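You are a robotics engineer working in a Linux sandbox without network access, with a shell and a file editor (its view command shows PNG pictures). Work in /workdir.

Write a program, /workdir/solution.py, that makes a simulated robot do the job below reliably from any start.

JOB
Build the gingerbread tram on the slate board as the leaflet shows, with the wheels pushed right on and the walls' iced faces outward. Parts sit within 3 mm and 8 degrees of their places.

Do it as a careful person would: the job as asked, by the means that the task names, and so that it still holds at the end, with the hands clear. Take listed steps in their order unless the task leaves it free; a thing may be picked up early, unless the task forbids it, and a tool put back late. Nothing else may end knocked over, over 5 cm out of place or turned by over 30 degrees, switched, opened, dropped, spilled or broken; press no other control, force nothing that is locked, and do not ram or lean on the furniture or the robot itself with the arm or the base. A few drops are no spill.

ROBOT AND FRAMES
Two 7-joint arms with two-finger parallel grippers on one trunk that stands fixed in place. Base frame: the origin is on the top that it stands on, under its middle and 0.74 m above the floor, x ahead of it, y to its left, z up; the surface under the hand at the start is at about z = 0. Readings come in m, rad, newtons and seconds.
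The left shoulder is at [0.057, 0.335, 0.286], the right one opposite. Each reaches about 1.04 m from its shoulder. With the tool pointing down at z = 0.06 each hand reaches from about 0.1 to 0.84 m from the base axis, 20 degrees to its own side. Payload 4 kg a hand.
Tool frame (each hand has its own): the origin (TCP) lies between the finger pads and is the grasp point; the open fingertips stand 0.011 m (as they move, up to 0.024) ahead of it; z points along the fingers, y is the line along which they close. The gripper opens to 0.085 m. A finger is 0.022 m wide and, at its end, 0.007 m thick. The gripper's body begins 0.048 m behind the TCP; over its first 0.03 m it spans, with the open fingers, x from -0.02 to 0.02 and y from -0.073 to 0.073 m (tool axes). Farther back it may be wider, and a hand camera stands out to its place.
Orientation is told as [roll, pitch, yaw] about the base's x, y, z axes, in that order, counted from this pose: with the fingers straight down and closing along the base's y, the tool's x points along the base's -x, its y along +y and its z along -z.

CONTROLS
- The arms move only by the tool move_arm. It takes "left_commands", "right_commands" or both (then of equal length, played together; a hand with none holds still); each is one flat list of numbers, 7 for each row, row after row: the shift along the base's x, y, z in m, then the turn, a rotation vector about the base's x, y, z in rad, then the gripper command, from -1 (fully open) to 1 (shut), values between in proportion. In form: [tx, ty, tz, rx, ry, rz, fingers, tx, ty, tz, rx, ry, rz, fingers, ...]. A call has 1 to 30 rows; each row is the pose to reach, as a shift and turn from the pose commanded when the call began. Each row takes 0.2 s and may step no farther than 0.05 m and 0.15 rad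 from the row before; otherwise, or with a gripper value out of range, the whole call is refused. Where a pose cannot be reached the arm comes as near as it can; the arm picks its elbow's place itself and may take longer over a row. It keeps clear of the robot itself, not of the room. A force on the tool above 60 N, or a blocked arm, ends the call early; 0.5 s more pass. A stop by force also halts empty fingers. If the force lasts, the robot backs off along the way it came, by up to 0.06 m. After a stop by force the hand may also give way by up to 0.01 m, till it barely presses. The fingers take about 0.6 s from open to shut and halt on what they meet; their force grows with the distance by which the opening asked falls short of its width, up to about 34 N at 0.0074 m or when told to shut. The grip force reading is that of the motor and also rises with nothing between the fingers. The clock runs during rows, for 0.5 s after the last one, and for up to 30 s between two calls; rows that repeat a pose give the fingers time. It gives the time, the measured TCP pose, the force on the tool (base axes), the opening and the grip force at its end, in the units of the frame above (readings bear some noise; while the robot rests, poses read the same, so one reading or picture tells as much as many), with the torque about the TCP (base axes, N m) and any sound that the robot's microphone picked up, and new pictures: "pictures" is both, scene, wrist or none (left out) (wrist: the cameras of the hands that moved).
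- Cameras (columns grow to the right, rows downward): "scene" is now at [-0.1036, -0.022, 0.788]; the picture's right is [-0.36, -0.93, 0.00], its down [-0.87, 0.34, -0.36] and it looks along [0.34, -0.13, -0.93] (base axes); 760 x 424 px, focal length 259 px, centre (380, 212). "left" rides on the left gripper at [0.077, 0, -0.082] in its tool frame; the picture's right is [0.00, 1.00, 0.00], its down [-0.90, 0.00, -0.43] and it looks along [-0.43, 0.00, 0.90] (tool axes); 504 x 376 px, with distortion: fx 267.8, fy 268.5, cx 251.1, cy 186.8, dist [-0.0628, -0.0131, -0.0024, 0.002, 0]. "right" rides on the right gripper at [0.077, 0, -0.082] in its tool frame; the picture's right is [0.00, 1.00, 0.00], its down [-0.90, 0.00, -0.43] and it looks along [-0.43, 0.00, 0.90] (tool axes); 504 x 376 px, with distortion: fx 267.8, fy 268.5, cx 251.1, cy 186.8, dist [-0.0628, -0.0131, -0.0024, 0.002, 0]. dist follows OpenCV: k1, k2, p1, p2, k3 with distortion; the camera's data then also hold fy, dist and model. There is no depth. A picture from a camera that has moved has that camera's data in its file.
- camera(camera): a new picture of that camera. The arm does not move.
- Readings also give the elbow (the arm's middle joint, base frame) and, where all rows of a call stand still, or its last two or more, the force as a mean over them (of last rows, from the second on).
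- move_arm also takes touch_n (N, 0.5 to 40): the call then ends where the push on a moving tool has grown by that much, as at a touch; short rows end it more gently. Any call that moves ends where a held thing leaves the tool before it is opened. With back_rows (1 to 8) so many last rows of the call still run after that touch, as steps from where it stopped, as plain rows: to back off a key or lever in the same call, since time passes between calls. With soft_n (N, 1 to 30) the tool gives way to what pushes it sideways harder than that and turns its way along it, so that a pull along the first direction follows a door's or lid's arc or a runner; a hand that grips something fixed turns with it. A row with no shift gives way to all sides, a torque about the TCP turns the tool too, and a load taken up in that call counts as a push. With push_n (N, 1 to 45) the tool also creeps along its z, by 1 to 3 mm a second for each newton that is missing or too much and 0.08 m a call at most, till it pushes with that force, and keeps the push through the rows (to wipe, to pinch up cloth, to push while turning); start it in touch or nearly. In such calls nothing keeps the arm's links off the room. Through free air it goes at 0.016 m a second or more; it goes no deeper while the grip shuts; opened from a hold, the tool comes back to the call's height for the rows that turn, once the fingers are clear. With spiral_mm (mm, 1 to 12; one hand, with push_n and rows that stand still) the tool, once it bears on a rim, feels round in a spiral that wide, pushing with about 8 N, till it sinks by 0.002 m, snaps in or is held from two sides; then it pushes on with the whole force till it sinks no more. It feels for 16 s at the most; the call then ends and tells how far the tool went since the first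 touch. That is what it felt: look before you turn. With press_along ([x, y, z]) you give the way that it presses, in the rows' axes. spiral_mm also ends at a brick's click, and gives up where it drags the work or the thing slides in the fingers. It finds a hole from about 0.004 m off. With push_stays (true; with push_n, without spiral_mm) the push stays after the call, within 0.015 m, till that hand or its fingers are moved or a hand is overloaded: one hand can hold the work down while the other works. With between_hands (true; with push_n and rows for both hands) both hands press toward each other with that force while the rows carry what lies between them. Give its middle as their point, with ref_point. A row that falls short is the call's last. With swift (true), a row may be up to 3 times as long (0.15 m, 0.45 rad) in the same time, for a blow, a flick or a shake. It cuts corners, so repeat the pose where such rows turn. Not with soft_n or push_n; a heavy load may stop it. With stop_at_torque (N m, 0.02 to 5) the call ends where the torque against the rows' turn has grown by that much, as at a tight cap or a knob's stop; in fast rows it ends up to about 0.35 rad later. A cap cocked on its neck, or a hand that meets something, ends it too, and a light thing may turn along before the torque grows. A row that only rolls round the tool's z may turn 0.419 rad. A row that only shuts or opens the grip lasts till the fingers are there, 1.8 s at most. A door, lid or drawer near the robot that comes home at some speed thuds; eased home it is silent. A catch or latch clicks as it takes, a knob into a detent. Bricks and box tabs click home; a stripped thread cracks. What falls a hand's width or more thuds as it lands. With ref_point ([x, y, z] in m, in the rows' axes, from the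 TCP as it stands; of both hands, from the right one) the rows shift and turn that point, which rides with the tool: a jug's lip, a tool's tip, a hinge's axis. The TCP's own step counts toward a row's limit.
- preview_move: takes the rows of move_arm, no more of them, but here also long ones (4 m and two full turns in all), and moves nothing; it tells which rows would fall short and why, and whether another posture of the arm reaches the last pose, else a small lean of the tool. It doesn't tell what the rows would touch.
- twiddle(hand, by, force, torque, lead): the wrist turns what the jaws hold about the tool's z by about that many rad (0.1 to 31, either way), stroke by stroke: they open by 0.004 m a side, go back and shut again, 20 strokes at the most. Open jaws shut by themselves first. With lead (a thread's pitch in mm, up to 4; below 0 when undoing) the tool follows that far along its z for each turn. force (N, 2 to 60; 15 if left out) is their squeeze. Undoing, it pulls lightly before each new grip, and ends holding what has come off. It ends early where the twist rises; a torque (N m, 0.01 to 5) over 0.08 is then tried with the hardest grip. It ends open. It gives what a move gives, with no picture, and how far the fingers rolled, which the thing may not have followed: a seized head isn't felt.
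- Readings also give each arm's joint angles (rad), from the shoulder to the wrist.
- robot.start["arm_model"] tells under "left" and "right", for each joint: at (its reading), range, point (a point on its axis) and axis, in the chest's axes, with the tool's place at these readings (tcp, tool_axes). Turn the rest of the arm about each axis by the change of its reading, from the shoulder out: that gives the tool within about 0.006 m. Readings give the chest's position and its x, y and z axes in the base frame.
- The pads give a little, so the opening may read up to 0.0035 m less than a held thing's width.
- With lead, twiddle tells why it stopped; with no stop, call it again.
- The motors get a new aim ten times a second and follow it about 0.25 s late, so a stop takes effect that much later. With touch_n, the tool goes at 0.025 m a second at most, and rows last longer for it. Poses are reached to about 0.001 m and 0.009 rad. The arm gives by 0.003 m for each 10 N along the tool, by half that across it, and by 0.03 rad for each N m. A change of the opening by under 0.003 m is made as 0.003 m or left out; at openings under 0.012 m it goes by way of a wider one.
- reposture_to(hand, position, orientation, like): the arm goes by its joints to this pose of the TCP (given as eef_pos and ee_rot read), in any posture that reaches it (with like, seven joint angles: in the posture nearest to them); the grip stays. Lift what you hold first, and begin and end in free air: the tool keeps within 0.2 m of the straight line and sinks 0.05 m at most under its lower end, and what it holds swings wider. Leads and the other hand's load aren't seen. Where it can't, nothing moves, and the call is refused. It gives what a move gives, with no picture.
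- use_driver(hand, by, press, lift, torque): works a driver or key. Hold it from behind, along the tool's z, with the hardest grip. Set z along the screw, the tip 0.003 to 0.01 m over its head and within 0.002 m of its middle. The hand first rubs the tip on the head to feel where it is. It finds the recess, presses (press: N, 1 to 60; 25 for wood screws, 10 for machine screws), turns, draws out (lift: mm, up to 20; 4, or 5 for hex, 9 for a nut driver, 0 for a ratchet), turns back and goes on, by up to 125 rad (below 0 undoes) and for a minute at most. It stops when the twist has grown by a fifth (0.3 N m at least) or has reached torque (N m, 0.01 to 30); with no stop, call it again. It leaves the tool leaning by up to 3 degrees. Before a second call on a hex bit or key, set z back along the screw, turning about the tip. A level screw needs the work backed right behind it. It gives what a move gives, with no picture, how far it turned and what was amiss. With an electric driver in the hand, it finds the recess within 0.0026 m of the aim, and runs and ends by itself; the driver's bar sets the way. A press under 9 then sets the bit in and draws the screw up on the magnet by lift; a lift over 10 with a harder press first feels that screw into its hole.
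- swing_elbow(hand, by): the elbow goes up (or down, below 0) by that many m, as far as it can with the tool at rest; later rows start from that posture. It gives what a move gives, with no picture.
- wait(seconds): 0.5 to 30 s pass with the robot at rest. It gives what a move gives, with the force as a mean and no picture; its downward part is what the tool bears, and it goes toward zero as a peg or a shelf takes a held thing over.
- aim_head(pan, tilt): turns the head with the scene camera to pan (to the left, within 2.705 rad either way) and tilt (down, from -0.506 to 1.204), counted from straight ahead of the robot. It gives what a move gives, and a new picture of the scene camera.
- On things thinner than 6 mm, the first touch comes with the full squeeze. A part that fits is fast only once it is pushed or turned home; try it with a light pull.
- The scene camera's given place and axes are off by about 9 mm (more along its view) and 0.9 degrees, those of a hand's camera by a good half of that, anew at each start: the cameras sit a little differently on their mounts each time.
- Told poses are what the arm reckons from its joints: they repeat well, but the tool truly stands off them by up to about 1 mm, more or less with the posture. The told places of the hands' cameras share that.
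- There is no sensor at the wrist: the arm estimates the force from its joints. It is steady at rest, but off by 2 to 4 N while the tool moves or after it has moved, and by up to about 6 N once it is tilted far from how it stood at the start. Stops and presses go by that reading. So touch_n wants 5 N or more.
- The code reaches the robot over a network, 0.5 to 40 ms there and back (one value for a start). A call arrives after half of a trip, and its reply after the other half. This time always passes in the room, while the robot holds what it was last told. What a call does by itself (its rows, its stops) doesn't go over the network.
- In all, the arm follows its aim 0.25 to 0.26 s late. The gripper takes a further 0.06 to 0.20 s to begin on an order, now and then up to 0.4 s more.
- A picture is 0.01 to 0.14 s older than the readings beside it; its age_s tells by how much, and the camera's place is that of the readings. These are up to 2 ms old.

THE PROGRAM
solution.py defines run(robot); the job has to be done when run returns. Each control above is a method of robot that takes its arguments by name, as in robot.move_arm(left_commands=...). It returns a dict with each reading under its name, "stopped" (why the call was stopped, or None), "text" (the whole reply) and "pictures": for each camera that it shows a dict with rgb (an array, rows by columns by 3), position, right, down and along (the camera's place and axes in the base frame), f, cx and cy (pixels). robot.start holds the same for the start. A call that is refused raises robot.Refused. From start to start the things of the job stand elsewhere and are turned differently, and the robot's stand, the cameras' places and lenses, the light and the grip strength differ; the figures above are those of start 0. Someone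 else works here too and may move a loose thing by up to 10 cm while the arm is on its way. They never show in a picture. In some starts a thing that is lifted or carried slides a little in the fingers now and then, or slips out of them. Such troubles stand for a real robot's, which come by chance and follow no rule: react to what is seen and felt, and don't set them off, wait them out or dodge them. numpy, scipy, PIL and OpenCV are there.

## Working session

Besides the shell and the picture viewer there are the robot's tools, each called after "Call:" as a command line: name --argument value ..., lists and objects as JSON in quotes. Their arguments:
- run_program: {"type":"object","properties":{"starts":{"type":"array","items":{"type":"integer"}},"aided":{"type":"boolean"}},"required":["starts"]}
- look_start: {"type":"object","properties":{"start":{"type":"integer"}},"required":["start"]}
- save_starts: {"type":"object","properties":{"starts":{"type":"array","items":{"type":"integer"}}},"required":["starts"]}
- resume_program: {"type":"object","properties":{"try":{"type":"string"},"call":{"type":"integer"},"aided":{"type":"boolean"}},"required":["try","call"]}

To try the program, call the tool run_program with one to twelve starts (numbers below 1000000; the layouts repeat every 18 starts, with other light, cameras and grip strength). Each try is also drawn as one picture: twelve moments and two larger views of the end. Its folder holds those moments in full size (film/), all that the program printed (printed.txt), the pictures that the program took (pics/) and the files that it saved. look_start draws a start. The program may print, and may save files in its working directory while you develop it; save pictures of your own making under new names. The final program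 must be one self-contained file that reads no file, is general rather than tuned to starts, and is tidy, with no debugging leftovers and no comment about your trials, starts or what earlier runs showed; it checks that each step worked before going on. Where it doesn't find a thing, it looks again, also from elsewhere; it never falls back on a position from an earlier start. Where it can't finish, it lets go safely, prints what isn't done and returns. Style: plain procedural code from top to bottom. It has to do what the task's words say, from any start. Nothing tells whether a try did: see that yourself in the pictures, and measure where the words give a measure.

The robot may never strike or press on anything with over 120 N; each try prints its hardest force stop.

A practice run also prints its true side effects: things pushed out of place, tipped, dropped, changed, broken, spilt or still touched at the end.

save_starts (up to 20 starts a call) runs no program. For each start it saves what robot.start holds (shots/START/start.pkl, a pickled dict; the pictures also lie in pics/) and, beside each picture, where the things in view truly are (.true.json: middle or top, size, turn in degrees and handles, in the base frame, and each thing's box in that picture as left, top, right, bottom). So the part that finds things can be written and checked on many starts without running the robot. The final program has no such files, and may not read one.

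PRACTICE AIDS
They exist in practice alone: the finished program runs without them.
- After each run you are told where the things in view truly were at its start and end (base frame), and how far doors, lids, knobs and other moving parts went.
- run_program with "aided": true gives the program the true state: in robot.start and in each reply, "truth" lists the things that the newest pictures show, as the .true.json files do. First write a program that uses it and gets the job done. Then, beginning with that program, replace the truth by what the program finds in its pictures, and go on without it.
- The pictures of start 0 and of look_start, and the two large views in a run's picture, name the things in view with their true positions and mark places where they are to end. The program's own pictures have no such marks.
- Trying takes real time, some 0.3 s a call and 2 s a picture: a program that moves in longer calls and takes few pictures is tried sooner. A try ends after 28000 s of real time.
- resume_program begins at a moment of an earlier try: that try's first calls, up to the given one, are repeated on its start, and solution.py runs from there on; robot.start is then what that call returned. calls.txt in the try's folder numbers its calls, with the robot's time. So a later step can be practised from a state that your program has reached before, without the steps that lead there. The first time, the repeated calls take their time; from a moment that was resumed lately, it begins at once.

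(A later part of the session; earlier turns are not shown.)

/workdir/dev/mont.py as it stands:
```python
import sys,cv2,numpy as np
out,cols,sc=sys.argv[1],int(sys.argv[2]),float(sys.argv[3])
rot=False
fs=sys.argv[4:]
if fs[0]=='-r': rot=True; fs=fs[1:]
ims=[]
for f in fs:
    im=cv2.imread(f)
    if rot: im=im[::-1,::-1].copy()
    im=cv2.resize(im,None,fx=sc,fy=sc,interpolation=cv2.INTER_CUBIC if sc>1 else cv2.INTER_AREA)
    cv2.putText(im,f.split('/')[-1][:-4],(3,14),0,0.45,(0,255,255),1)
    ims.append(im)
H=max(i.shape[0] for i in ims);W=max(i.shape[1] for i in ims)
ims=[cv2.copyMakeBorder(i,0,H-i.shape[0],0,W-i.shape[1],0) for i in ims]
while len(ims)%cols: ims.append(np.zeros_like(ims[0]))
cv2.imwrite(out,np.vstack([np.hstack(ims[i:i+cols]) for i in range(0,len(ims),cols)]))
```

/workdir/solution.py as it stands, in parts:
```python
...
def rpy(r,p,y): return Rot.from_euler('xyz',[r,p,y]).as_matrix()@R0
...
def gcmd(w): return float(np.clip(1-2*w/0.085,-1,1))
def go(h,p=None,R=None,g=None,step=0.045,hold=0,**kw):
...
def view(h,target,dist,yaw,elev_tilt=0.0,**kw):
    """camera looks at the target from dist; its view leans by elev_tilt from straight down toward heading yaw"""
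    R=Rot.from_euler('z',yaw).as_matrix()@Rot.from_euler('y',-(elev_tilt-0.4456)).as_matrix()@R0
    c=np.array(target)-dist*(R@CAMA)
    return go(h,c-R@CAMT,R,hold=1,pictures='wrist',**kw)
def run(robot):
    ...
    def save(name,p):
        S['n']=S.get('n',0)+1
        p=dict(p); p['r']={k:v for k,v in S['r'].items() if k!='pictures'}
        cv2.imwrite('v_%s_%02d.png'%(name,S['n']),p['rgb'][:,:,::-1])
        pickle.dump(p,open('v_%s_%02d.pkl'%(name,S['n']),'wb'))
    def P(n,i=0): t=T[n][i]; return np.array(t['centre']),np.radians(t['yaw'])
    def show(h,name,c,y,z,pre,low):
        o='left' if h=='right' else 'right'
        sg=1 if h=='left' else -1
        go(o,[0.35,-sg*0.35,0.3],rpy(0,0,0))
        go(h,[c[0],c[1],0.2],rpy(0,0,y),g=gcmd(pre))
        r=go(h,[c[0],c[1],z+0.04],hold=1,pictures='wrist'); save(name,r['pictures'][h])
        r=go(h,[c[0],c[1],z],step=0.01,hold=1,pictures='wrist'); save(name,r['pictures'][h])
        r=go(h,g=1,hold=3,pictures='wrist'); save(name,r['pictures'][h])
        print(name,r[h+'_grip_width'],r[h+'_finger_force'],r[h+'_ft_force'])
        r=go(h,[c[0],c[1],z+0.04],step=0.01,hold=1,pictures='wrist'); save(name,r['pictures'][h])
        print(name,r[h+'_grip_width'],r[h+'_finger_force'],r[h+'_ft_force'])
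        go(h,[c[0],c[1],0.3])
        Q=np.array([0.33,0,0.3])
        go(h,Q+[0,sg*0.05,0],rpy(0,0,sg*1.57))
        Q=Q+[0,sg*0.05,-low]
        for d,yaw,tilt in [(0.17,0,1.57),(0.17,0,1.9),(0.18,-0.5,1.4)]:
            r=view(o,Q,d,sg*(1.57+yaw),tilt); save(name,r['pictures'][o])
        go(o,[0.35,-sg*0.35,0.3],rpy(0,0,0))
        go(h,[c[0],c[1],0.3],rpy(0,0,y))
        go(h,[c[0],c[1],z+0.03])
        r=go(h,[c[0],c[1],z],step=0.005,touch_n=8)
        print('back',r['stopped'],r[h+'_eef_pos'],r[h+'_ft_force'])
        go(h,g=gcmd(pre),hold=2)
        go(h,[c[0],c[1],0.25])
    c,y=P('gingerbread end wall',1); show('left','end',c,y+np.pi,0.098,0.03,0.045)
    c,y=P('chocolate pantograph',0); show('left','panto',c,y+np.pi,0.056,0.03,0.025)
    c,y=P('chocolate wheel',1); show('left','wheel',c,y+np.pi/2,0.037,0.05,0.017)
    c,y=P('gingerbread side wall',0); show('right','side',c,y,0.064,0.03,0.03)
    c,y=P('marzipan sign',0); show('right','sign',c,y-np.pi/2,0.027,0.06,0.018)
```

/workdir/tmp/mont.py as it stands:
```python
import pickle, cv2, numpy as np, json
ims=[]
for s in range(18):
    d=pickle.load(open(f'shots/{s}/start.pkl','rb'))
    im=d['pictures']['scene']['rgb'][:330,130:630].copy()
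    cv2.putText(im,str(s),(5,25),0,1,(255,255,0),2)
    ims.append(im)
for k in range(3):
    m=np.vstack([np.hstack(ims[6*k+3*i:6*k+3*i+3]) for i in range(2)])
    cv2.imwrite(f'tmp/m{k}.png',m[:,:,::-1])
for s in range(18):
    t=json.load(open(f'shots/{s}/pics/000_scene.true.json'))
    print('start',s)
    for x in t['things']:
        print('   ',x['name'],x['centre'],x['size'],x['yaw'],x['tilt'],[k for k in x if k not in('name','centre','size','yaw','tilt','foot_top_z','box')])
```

View /workdir/tmp/a.png

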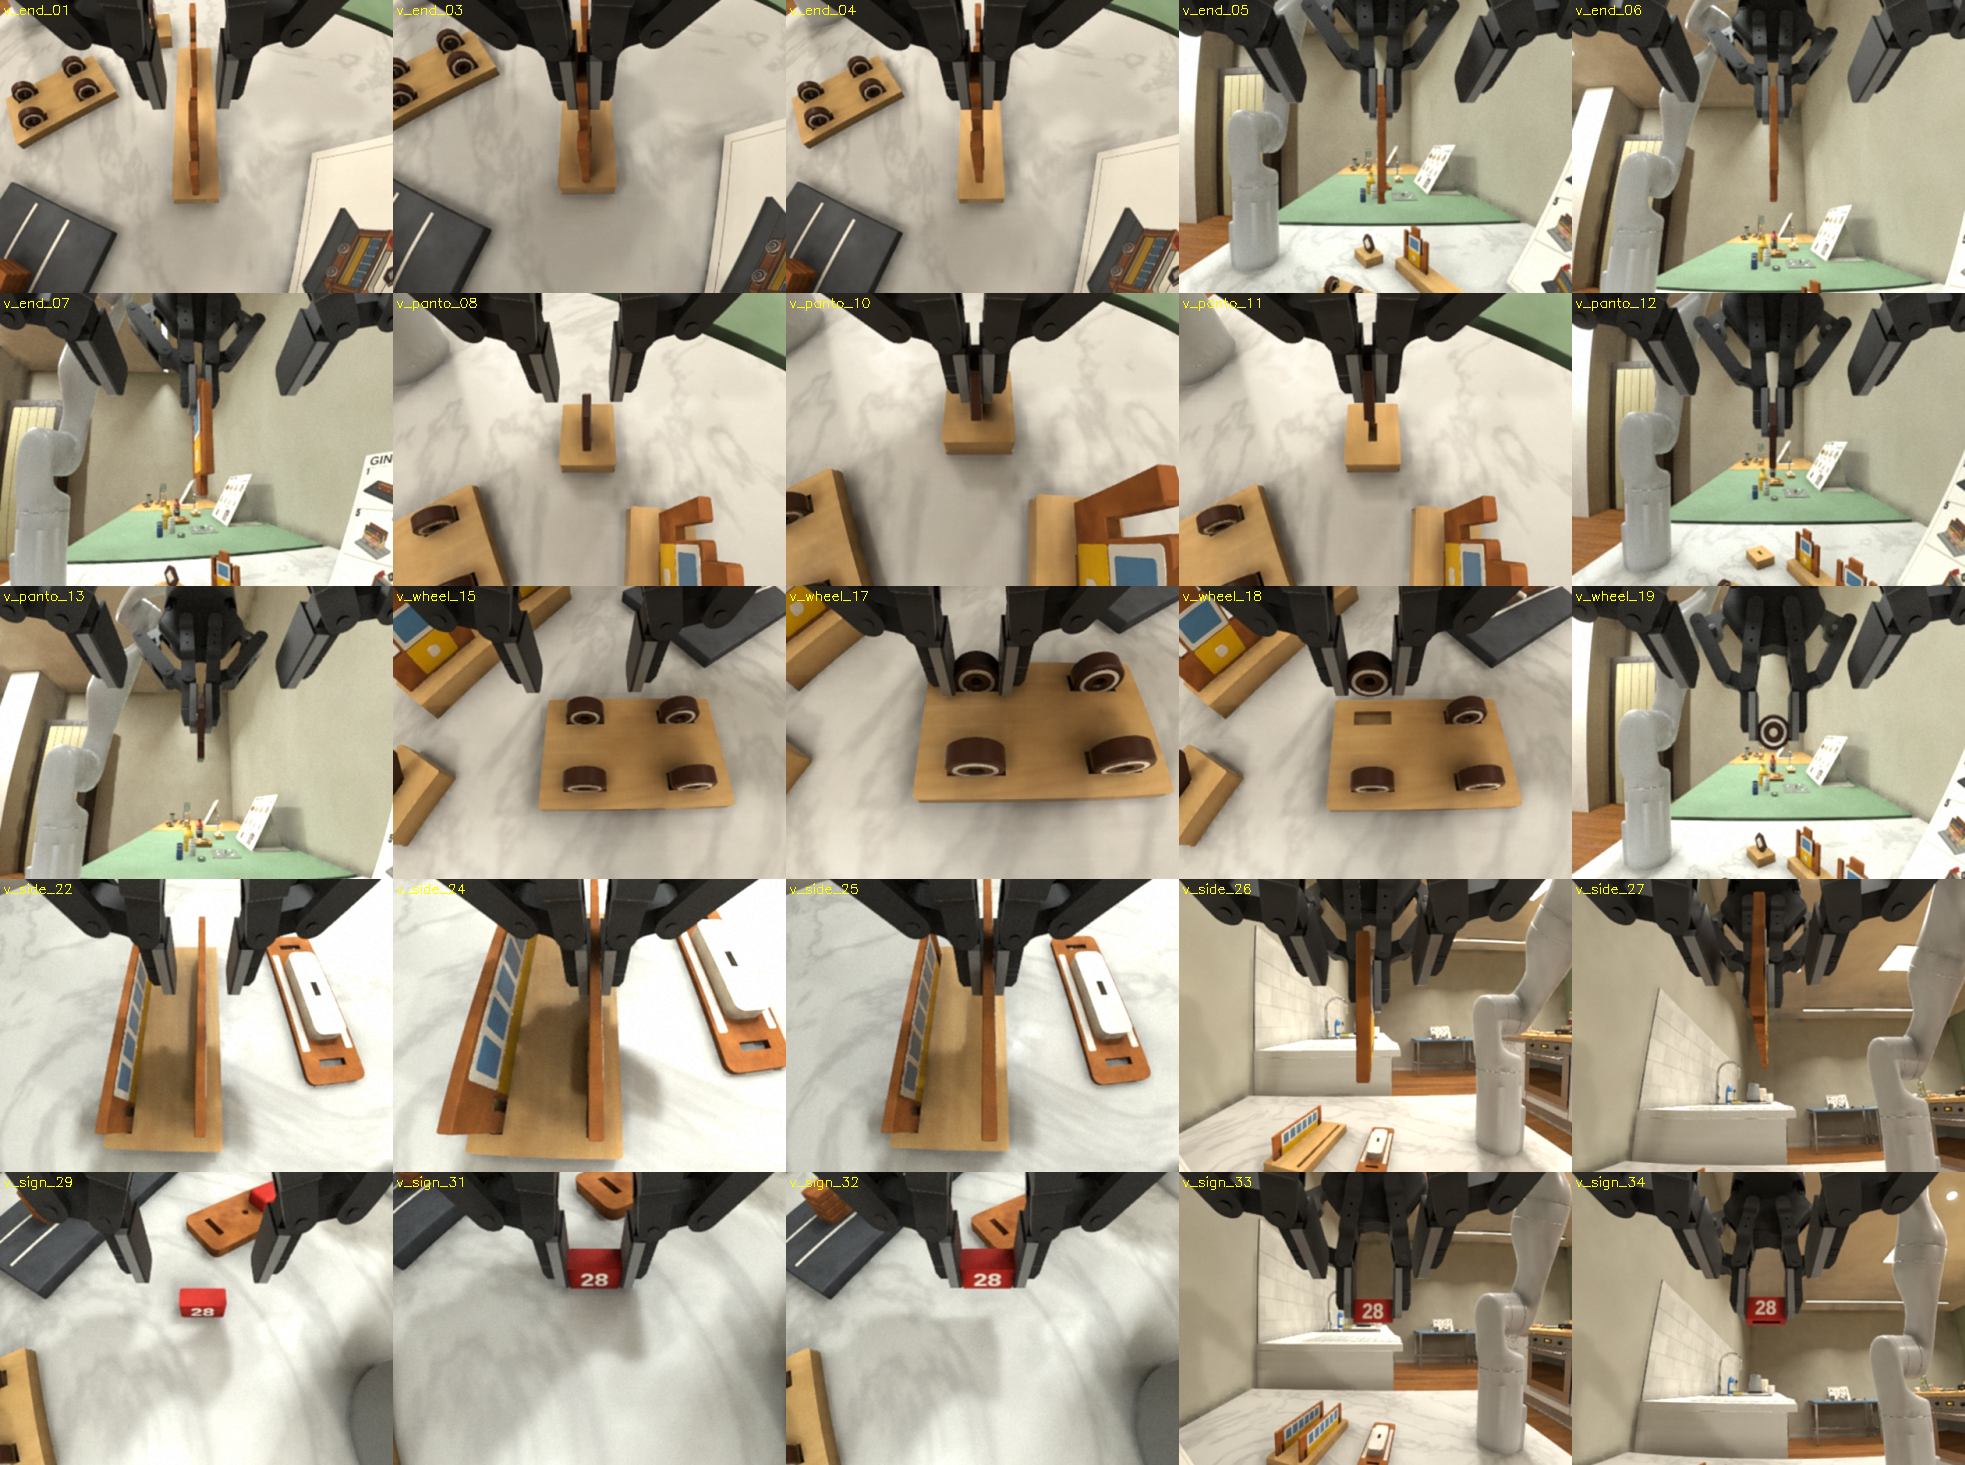

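```bash
cd /workdir; python3 - <<'E'
s=open('solution.py').read()
s=s.replace("go(h,Q+[0,sg*0.05,0],rpy(0,0,sg*1.57))","go(h,Q+[0,sg*0.05,0],rpy(0,0,sg*1.57*(name in('wheel','sign'))))")
s=s.replace("[(0.17,0,1.57),(0.17,0,1.9),(0.18,-0.5,1.4)]","[(0.16,0,1.57),(0.16,0,2.1 if name in('wheel','sign') else 1.2),(0.17,-0.5,1.4)]")
s=s.replace("    c,y=P('gingerbread end wall',1);","""    c,y=P('slate board')
    for h,sg in (('left',1),('right',-1)):
        go('right' if h=='left' else 'left',[0.35,-sg*0.4,0.3],rpy(0,0,0))
        for d,yaw,tilt in [(0.25,0,0),(0.17,0,0.45),(0.19,0,0.9),(0.19,0.8,0.45),(0.18,1.57,0.0),(0.18,1.57,0.6),(0.2,2.3,0.45),(0.2,3.1,0.45),(0.2,1.57,0.45),(0.2,0.0,0.45)]:
            r=view(h,[c[0],c[1],0.04],d,sg*yaw,tilt); save('board'+h,r['pictures'][h])
            print(h,yaw,tilt,r[h+'_joint angles'])
        for w in (0.06,0.04,0.02,0.0):
            r=go(h,[0.3,sg*0.55,0.2],rpy(0,0,0),g=gcmd(w),hold=3,pictures='wrist'); save('fing'+h,r['pictures'][h]); print(w,r[h+'_grip_width'])
        go(h,g=-1)
    c,y=P('gingerbread end wall',1);""")
open('solution.py','w').write(s)
E
```

```text
(no output)
```

Call:
run_program --starts '[15]' --aided true

```text
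start 15: the program ran to its end; ended at 232 s after 119 calls; force stops 0; side effects: none; picture: runs/006_start15/film.png
truly, at the start (base frame, m): slate board middle [0.362, -0.038, 0.03], turned -85.0 degrees; chocolate wheel middle [0.25, 0.225, 0.02], turned -120.0 degrees; chocolate wheel middle [0.293, 0.2, 0.02], turned -120.0 degrees; chocolate wheel middle [0.215, 0.164, 0.02], turned -120.0 degrees; chocolate wheel middle [0.259, 0.14, 0.02], turned -120.0 degrees; gingerbread floor middle [0.184, -0.136, 0.012], turned -112.0 degrees; gingerbread end wall middle [0.401, 0.283, 0.053], turned -64.0 degrees; gingerbread end wall middle [0.455, 0.176, 0.053], turned -64.0 degrees; gingerbread side wall middle [0.444, -0.32, 0.036], turned -105.0 degrees; gingerbread side wall middle [0.495, -0.333, 0.036], turned -105.0 degrees; gingerbread roof middle [0.325, -0.331, 0.01], turned -100.0 degrees; marzipan sign middle [0.174, 0.004, 0.009], turned 34.0 degrees; marzipan sign middle [0.471, -0.089, 0.009], turned 51.0 degrees; chocolate pantograph middle [0.307, 0.343, 0.033], turned -58.0 degrees; biscuit holder middle [0.428, 0.229, 0.011], turned -64.0 degrees; leaflet middle [0.681, 0.042, 0.133], turned -85.0 degrees
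truly, at the end (base frame, m): slate board middle [0.362, -0.038, 0.03], turned -85.0 degrees; chocolate wheel middle [0.25, 0.225, 0.02], turned -120.0 degrees; chocolate wheel middle [0.293, 0.2, 0.02], turned -120.0 degrees; chocolate wheel middle [0.215, 0.164, 0.02], turned -120.0 degrees; chocolate wheel middle [0.259, 0.14, 0.02], turned -120.0 degrees; gingerbread floor middle [0.184, -0.128, 0.012], turned -112.0 degrees; gingerbread end wall middle [0.401, 0.283, 0.053], turned -64.0 degrees; gingerbread side wall middle [0.444, -0.32, 0.036], turned -105.0 degrees; gingerbread side wall middle [0.495, -0.333, 0.036], turned -105.0 degrees; gingerbread roof middle [0.325, -0.331, 0.01], turned -100.0 degrees; marzipan sign middle [0.143, 0.086, 0.009], turned 44.0 degrees; chocolate pantograph middle [0.307, 0.342, 0.033], turned -58.0 degrees; biscuit holder middle [0.254, 0.182, 0.006], turned -120.0 degrees; biscuit holder middle [0.428, 0.229, 0.011], turned -64.0 degrees; leaflet middle [0.681, 0.042, 0.133], turned -85.0 degrees; biscuit holder middle [0.307, 0.343, 0.01], turned -58.0 degrees
ight stopped None err [-0.0512  0.1334  0.041 ] 1.3187878606269126 F [1.9, 1.0, 0.4]
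  !! right stopped None err [-0.0508  0.1322  0.1356] 0.002000000000000116 F [1.5, 0.1, 0.2]
  !! right stopped None err [-0.0501  0.1314  0.174 ] 0.01255044334729894 F [3.0, -0.5, 0.4]
side 0.0 22.2 [3.1, -0.2, 0.5]
  !! right stopped None err [-0.0493  0.1298  0.1324] 0.0 F [1.8, 0.8, 1.4]
side 0.0 22.3 [1.8, 0.8, 1.4]
  !! right stopped None err [-0.046   0.1233 -0.0592] 0.015369505759215248 F [2.8, 0.0, 0.5]
  !! right stopped None err [ 0.0677 -0.1457 -0.0581] 2.9163307486365824 F [2.5, 0.4, 0.5]
  !! right stopped None err [-0.0465  0.1244 -0.0572] 1.3334056958747342 F [2.8, 0.4, 1.1]
  !! right stopped None err [-0.0452  0.1225  0.1472] 0.009000000000000377 F [1.6, -0.2, 0.3]
  !! right stopped None err [-0.0436  0.12    0.1715] 0.015328312267857663 F [2.7, 0.1, 1.4]
back None [0.4004, -0.2, 0.2355] [2.7, 0.1, 1.4]
  !! right stopped None err [-0.0417  0.1163 -0.0126] 0.0 F [2.8, 0.9, 0.9]
  !! right stopped None err [ 0.2269 -0.2057  0.0374] 2.054970252745339 F [1.9, 0.8, 0.6]
  !! right stopped None err [-0.0012 -0.0029  0.0064] 0.020615481431512223 F [3.3, -4.8, 19.6]
  !! right stopped None err [ 0.0027  0.0033 -0.0021] 0.027829140250693232 F [5.3, 0.9, 13.0]
sign 0.0176 24.9 [5.3, 0.9, 13.0]
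  !! right stopped None err [-0.0012 -0.001  -0.004 ] 0.006901001684516043 F [2.6, 0.8, 1.0]
sign 0.0143 27.6 [2.6, 0.8, 1.0]
  !! right stopped None err [-0.085   0.03    0.0001] 0.8422380288515556 F [0.6, 0.7, 1.2]
  !! left stopped None err [ 0.0218  0.0101 -0.0325] 0.673432547354309 F [-5.5, 0.2, -4.7]
  !! left stopped None err [-0.0251 -0.3389 -0.0063] 1.9704274391292809 F [-4.4, -1.3, -4.1]
  !! right stopped None err [ 0.0701 -0.0235  0.0004] 1.3611668048482357 F [0.4, -0.9, 0.9]
  !! right stopped None err [ 0.0596 -0.019   0.2143] 0.013814210876785507 F [1.1, -0.5, 1.3]
  !! right stopped stopped in row 7 (right hand): the force on the tool changed by as much as was asked (hand on the other arm); the commanded pose now lies on the row's line, as far along as the tool got err [ 0.0463 -0.0121  0.1952] 0.021173906978147413 F [1.4, -0.6, 0.1]
back stopped in row 7 (right hand): the force on the tool changed by as much as was asked (hand on the other arm); the commanded pose now lies on the row's line, as far along as the tool got [0.2203, -0.0081, 0.2222] [1.4, -0.6, 0.1]
  !! right stopped None err [ 0.0157 -0.0032 -0.0075] 0.11378888685375681 F [30.9, -4.9, -17.8]
```

```bash
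cd /workdir; R=runs/006_start15; head -45 $R/printed.txt | cut -c1-150; ls $R/v_*.png | sed 's/.*v_//' | tr '\n' ' '; python3 dev/mont.py tmp/a.png 3 1.3 -r $R/v_end_33.png $R/v_panto_40.png $R/v_wheel_47.png $R/v_fingleft_11.png $R/v_fingleft_14.png runs/005_start15/v_sign_34.png
```

```text
left 0 0 [0.319, 0.946, -0.812, 1.121, 0.267, 1.552, 2.14]
left 0 0.45 [0.461, 0.726, -0.674, 1.665, 0.539, 0.944, 1.805]
left 0 0.9 [1.059, 0.531, -0.253, 2.007, 0.944, 0.712, 1.105]
left 0.8 0.45 [0.644, 0.628, -0.389, 1.648, 0.284, 0.927, 1.203]
left 1.57 0.0 [0.152, 0.571, -0.59, 2.082, -0.183, 0.305, 1.117]
left 1.57 0.6 [0.906, 0.698, -0.08, 1.499, 0.154, 1.079, 0.52]
left 2.3 0.45 [0.913, 0.59, 0.054, 1.621, -0.042, 0.935, 0.0]
left 3.1 0.45 [1.033, 0.588, 0.258, 1.639, -0.178, 0.937, -0.672]
left 1.57 0.45 [0.808, 0.593, -0.138, 1.625, 0.103, 0.932, 0.588]
left 0.0 0.45 [0.553, 0.63, -0.548, 1.667, 0.396, 0.956, 1.895]
0.06 0.0605
0.04 0.0403
0.02 0.0204
0.0 0.0
right 0 0 [0.089, 0.923, -0.984, 1.316, 0.372, 1.515, 2.122]
right 0 0.45 [0.201, 0.696, -0.859, 1.85, 0.665, 0.911, 1.763]
right 0 0.9 [0.866, 0.442, -0.391, 2.224, 1.121, 0.66, 0.963]
right 0.8 0.45 [0.407, 0.55, -0.536, 1.847, 0.365, 0.841, 1.218]
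right 1.57 0.0 [-0.159, 0.555, -0.74, 2.196, -0.105, 0.304, 1.203]
right 1.57 0.6 [0.728, 0.595, -0.197, 1.723, 0.25, 0.967, 0.52]
right 2.3 0.45 [0.717, 0.489, -0.068, 1.813, 0.042, 0.843, 0.037]
right 3.1 0.45 [0.841, 0.48, 0.134, 1.829, -0.093, 0.84, -0.621]
right 1.57 0.45 [0.592, 0.503, -0.278, 1.819, 0.187, 0.848, 0.613]
right 0.0 0.45 [0.304, 0.557, -0.691, 1.864, 0.457, 0.878, 1.92]
0.06 0.0599
0.04 0.04
0.02 0.0199
0.0 0.0
end 0.0056 26.3 [-0.6, 0.9, 1.6]
end 0.0056 25.8 [0.7, -0.6, -2.0]
back None [0.4549, 0.1758, 0.0981] [-0.5, 0.5, 1.6]
panto 0.0056 25.6 [1.3, 0.1, 1.0]
panto 0.0056 25.8 [0.4, -0.3, -0.4]
back None [0.307, 0.3428, 0.0561] [0.2, 1.0, 1.4]
wheel 0.0255 28.1 [0.0, -0.4, -0.9]
wheel 0.0255 28.0 [-0.6, -0.5, -0.3]
  !! right stopped None err [ 0.0212 -0.011  -0.0329] 0.6745754219132528 F [5.3, 0.5, -0.4]
  !! right stopped None err [-0.0248  0.3383 -0.0058] 1.96969522526354 F [5.7, 0.2, 0.4]
back None [0.2926, 0.1998, 0.0367] [0.1, -0.3, 0.8]
  !! right stopped None err [-0.0512  0.1334  0.041 ] 1.3187878606269126 F [1.9, 1.0, 0.4]
  !! right stopped None err [-0.0508  0.1322  0.1356] 0.002000000000000116 F [1.5, 0.1, 0.2]
  !! right stopped None err [-0.0501  0.1314  0.174 ] 0.01255044334729894 F [3.0, -0.5, 0.4]
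side 0.0 22.2 [3.1, -0.2, 0.5]
  !! right stopped None err [-0.0493  0.1298  0.1324] 0.0 F [1.8, 0.8, 1.4]
side 0.0 22.3 [1.8, 0.8, 1.4]
boardleft_01.png boardleft_02.png boardleft_03.png boardleft_04.png boardleft_05.png boardleft_06.png boardleft_07.png boardleft_08.png boardleft_09.png boardleft_10.png boardright_15.png boardright_16.png boardright_17.png boardright_18.png boardright_19.png boardright_20.png boardright_21.png boardright_22.png boardright_23.png boardright_24.png end_29.png end_30.png end_31.png end_32.png end_33.png end_34.png end_35.png fingleft_11.png fingleft_12.png fingleft_13.png fingleft_14.png fingright_25.png fingright_26.png fingright_27.png fingright_28.png panto_36.png panto_37.png panto_38.png panto_39.png panto_40.png panto_41.png panto_42.png side_50.png side_51.png side_52.png side_53.png side_54.png side_55.png side_56.png sign_57.png sign_58.png sign_59.png sign_60.png sign_61.png sign_62.png sign_63.png wheel_43.png wheel_44.png wheel_45.png wheel_46.png wheel_47.png wheel_48.png wheel_49.png 
```

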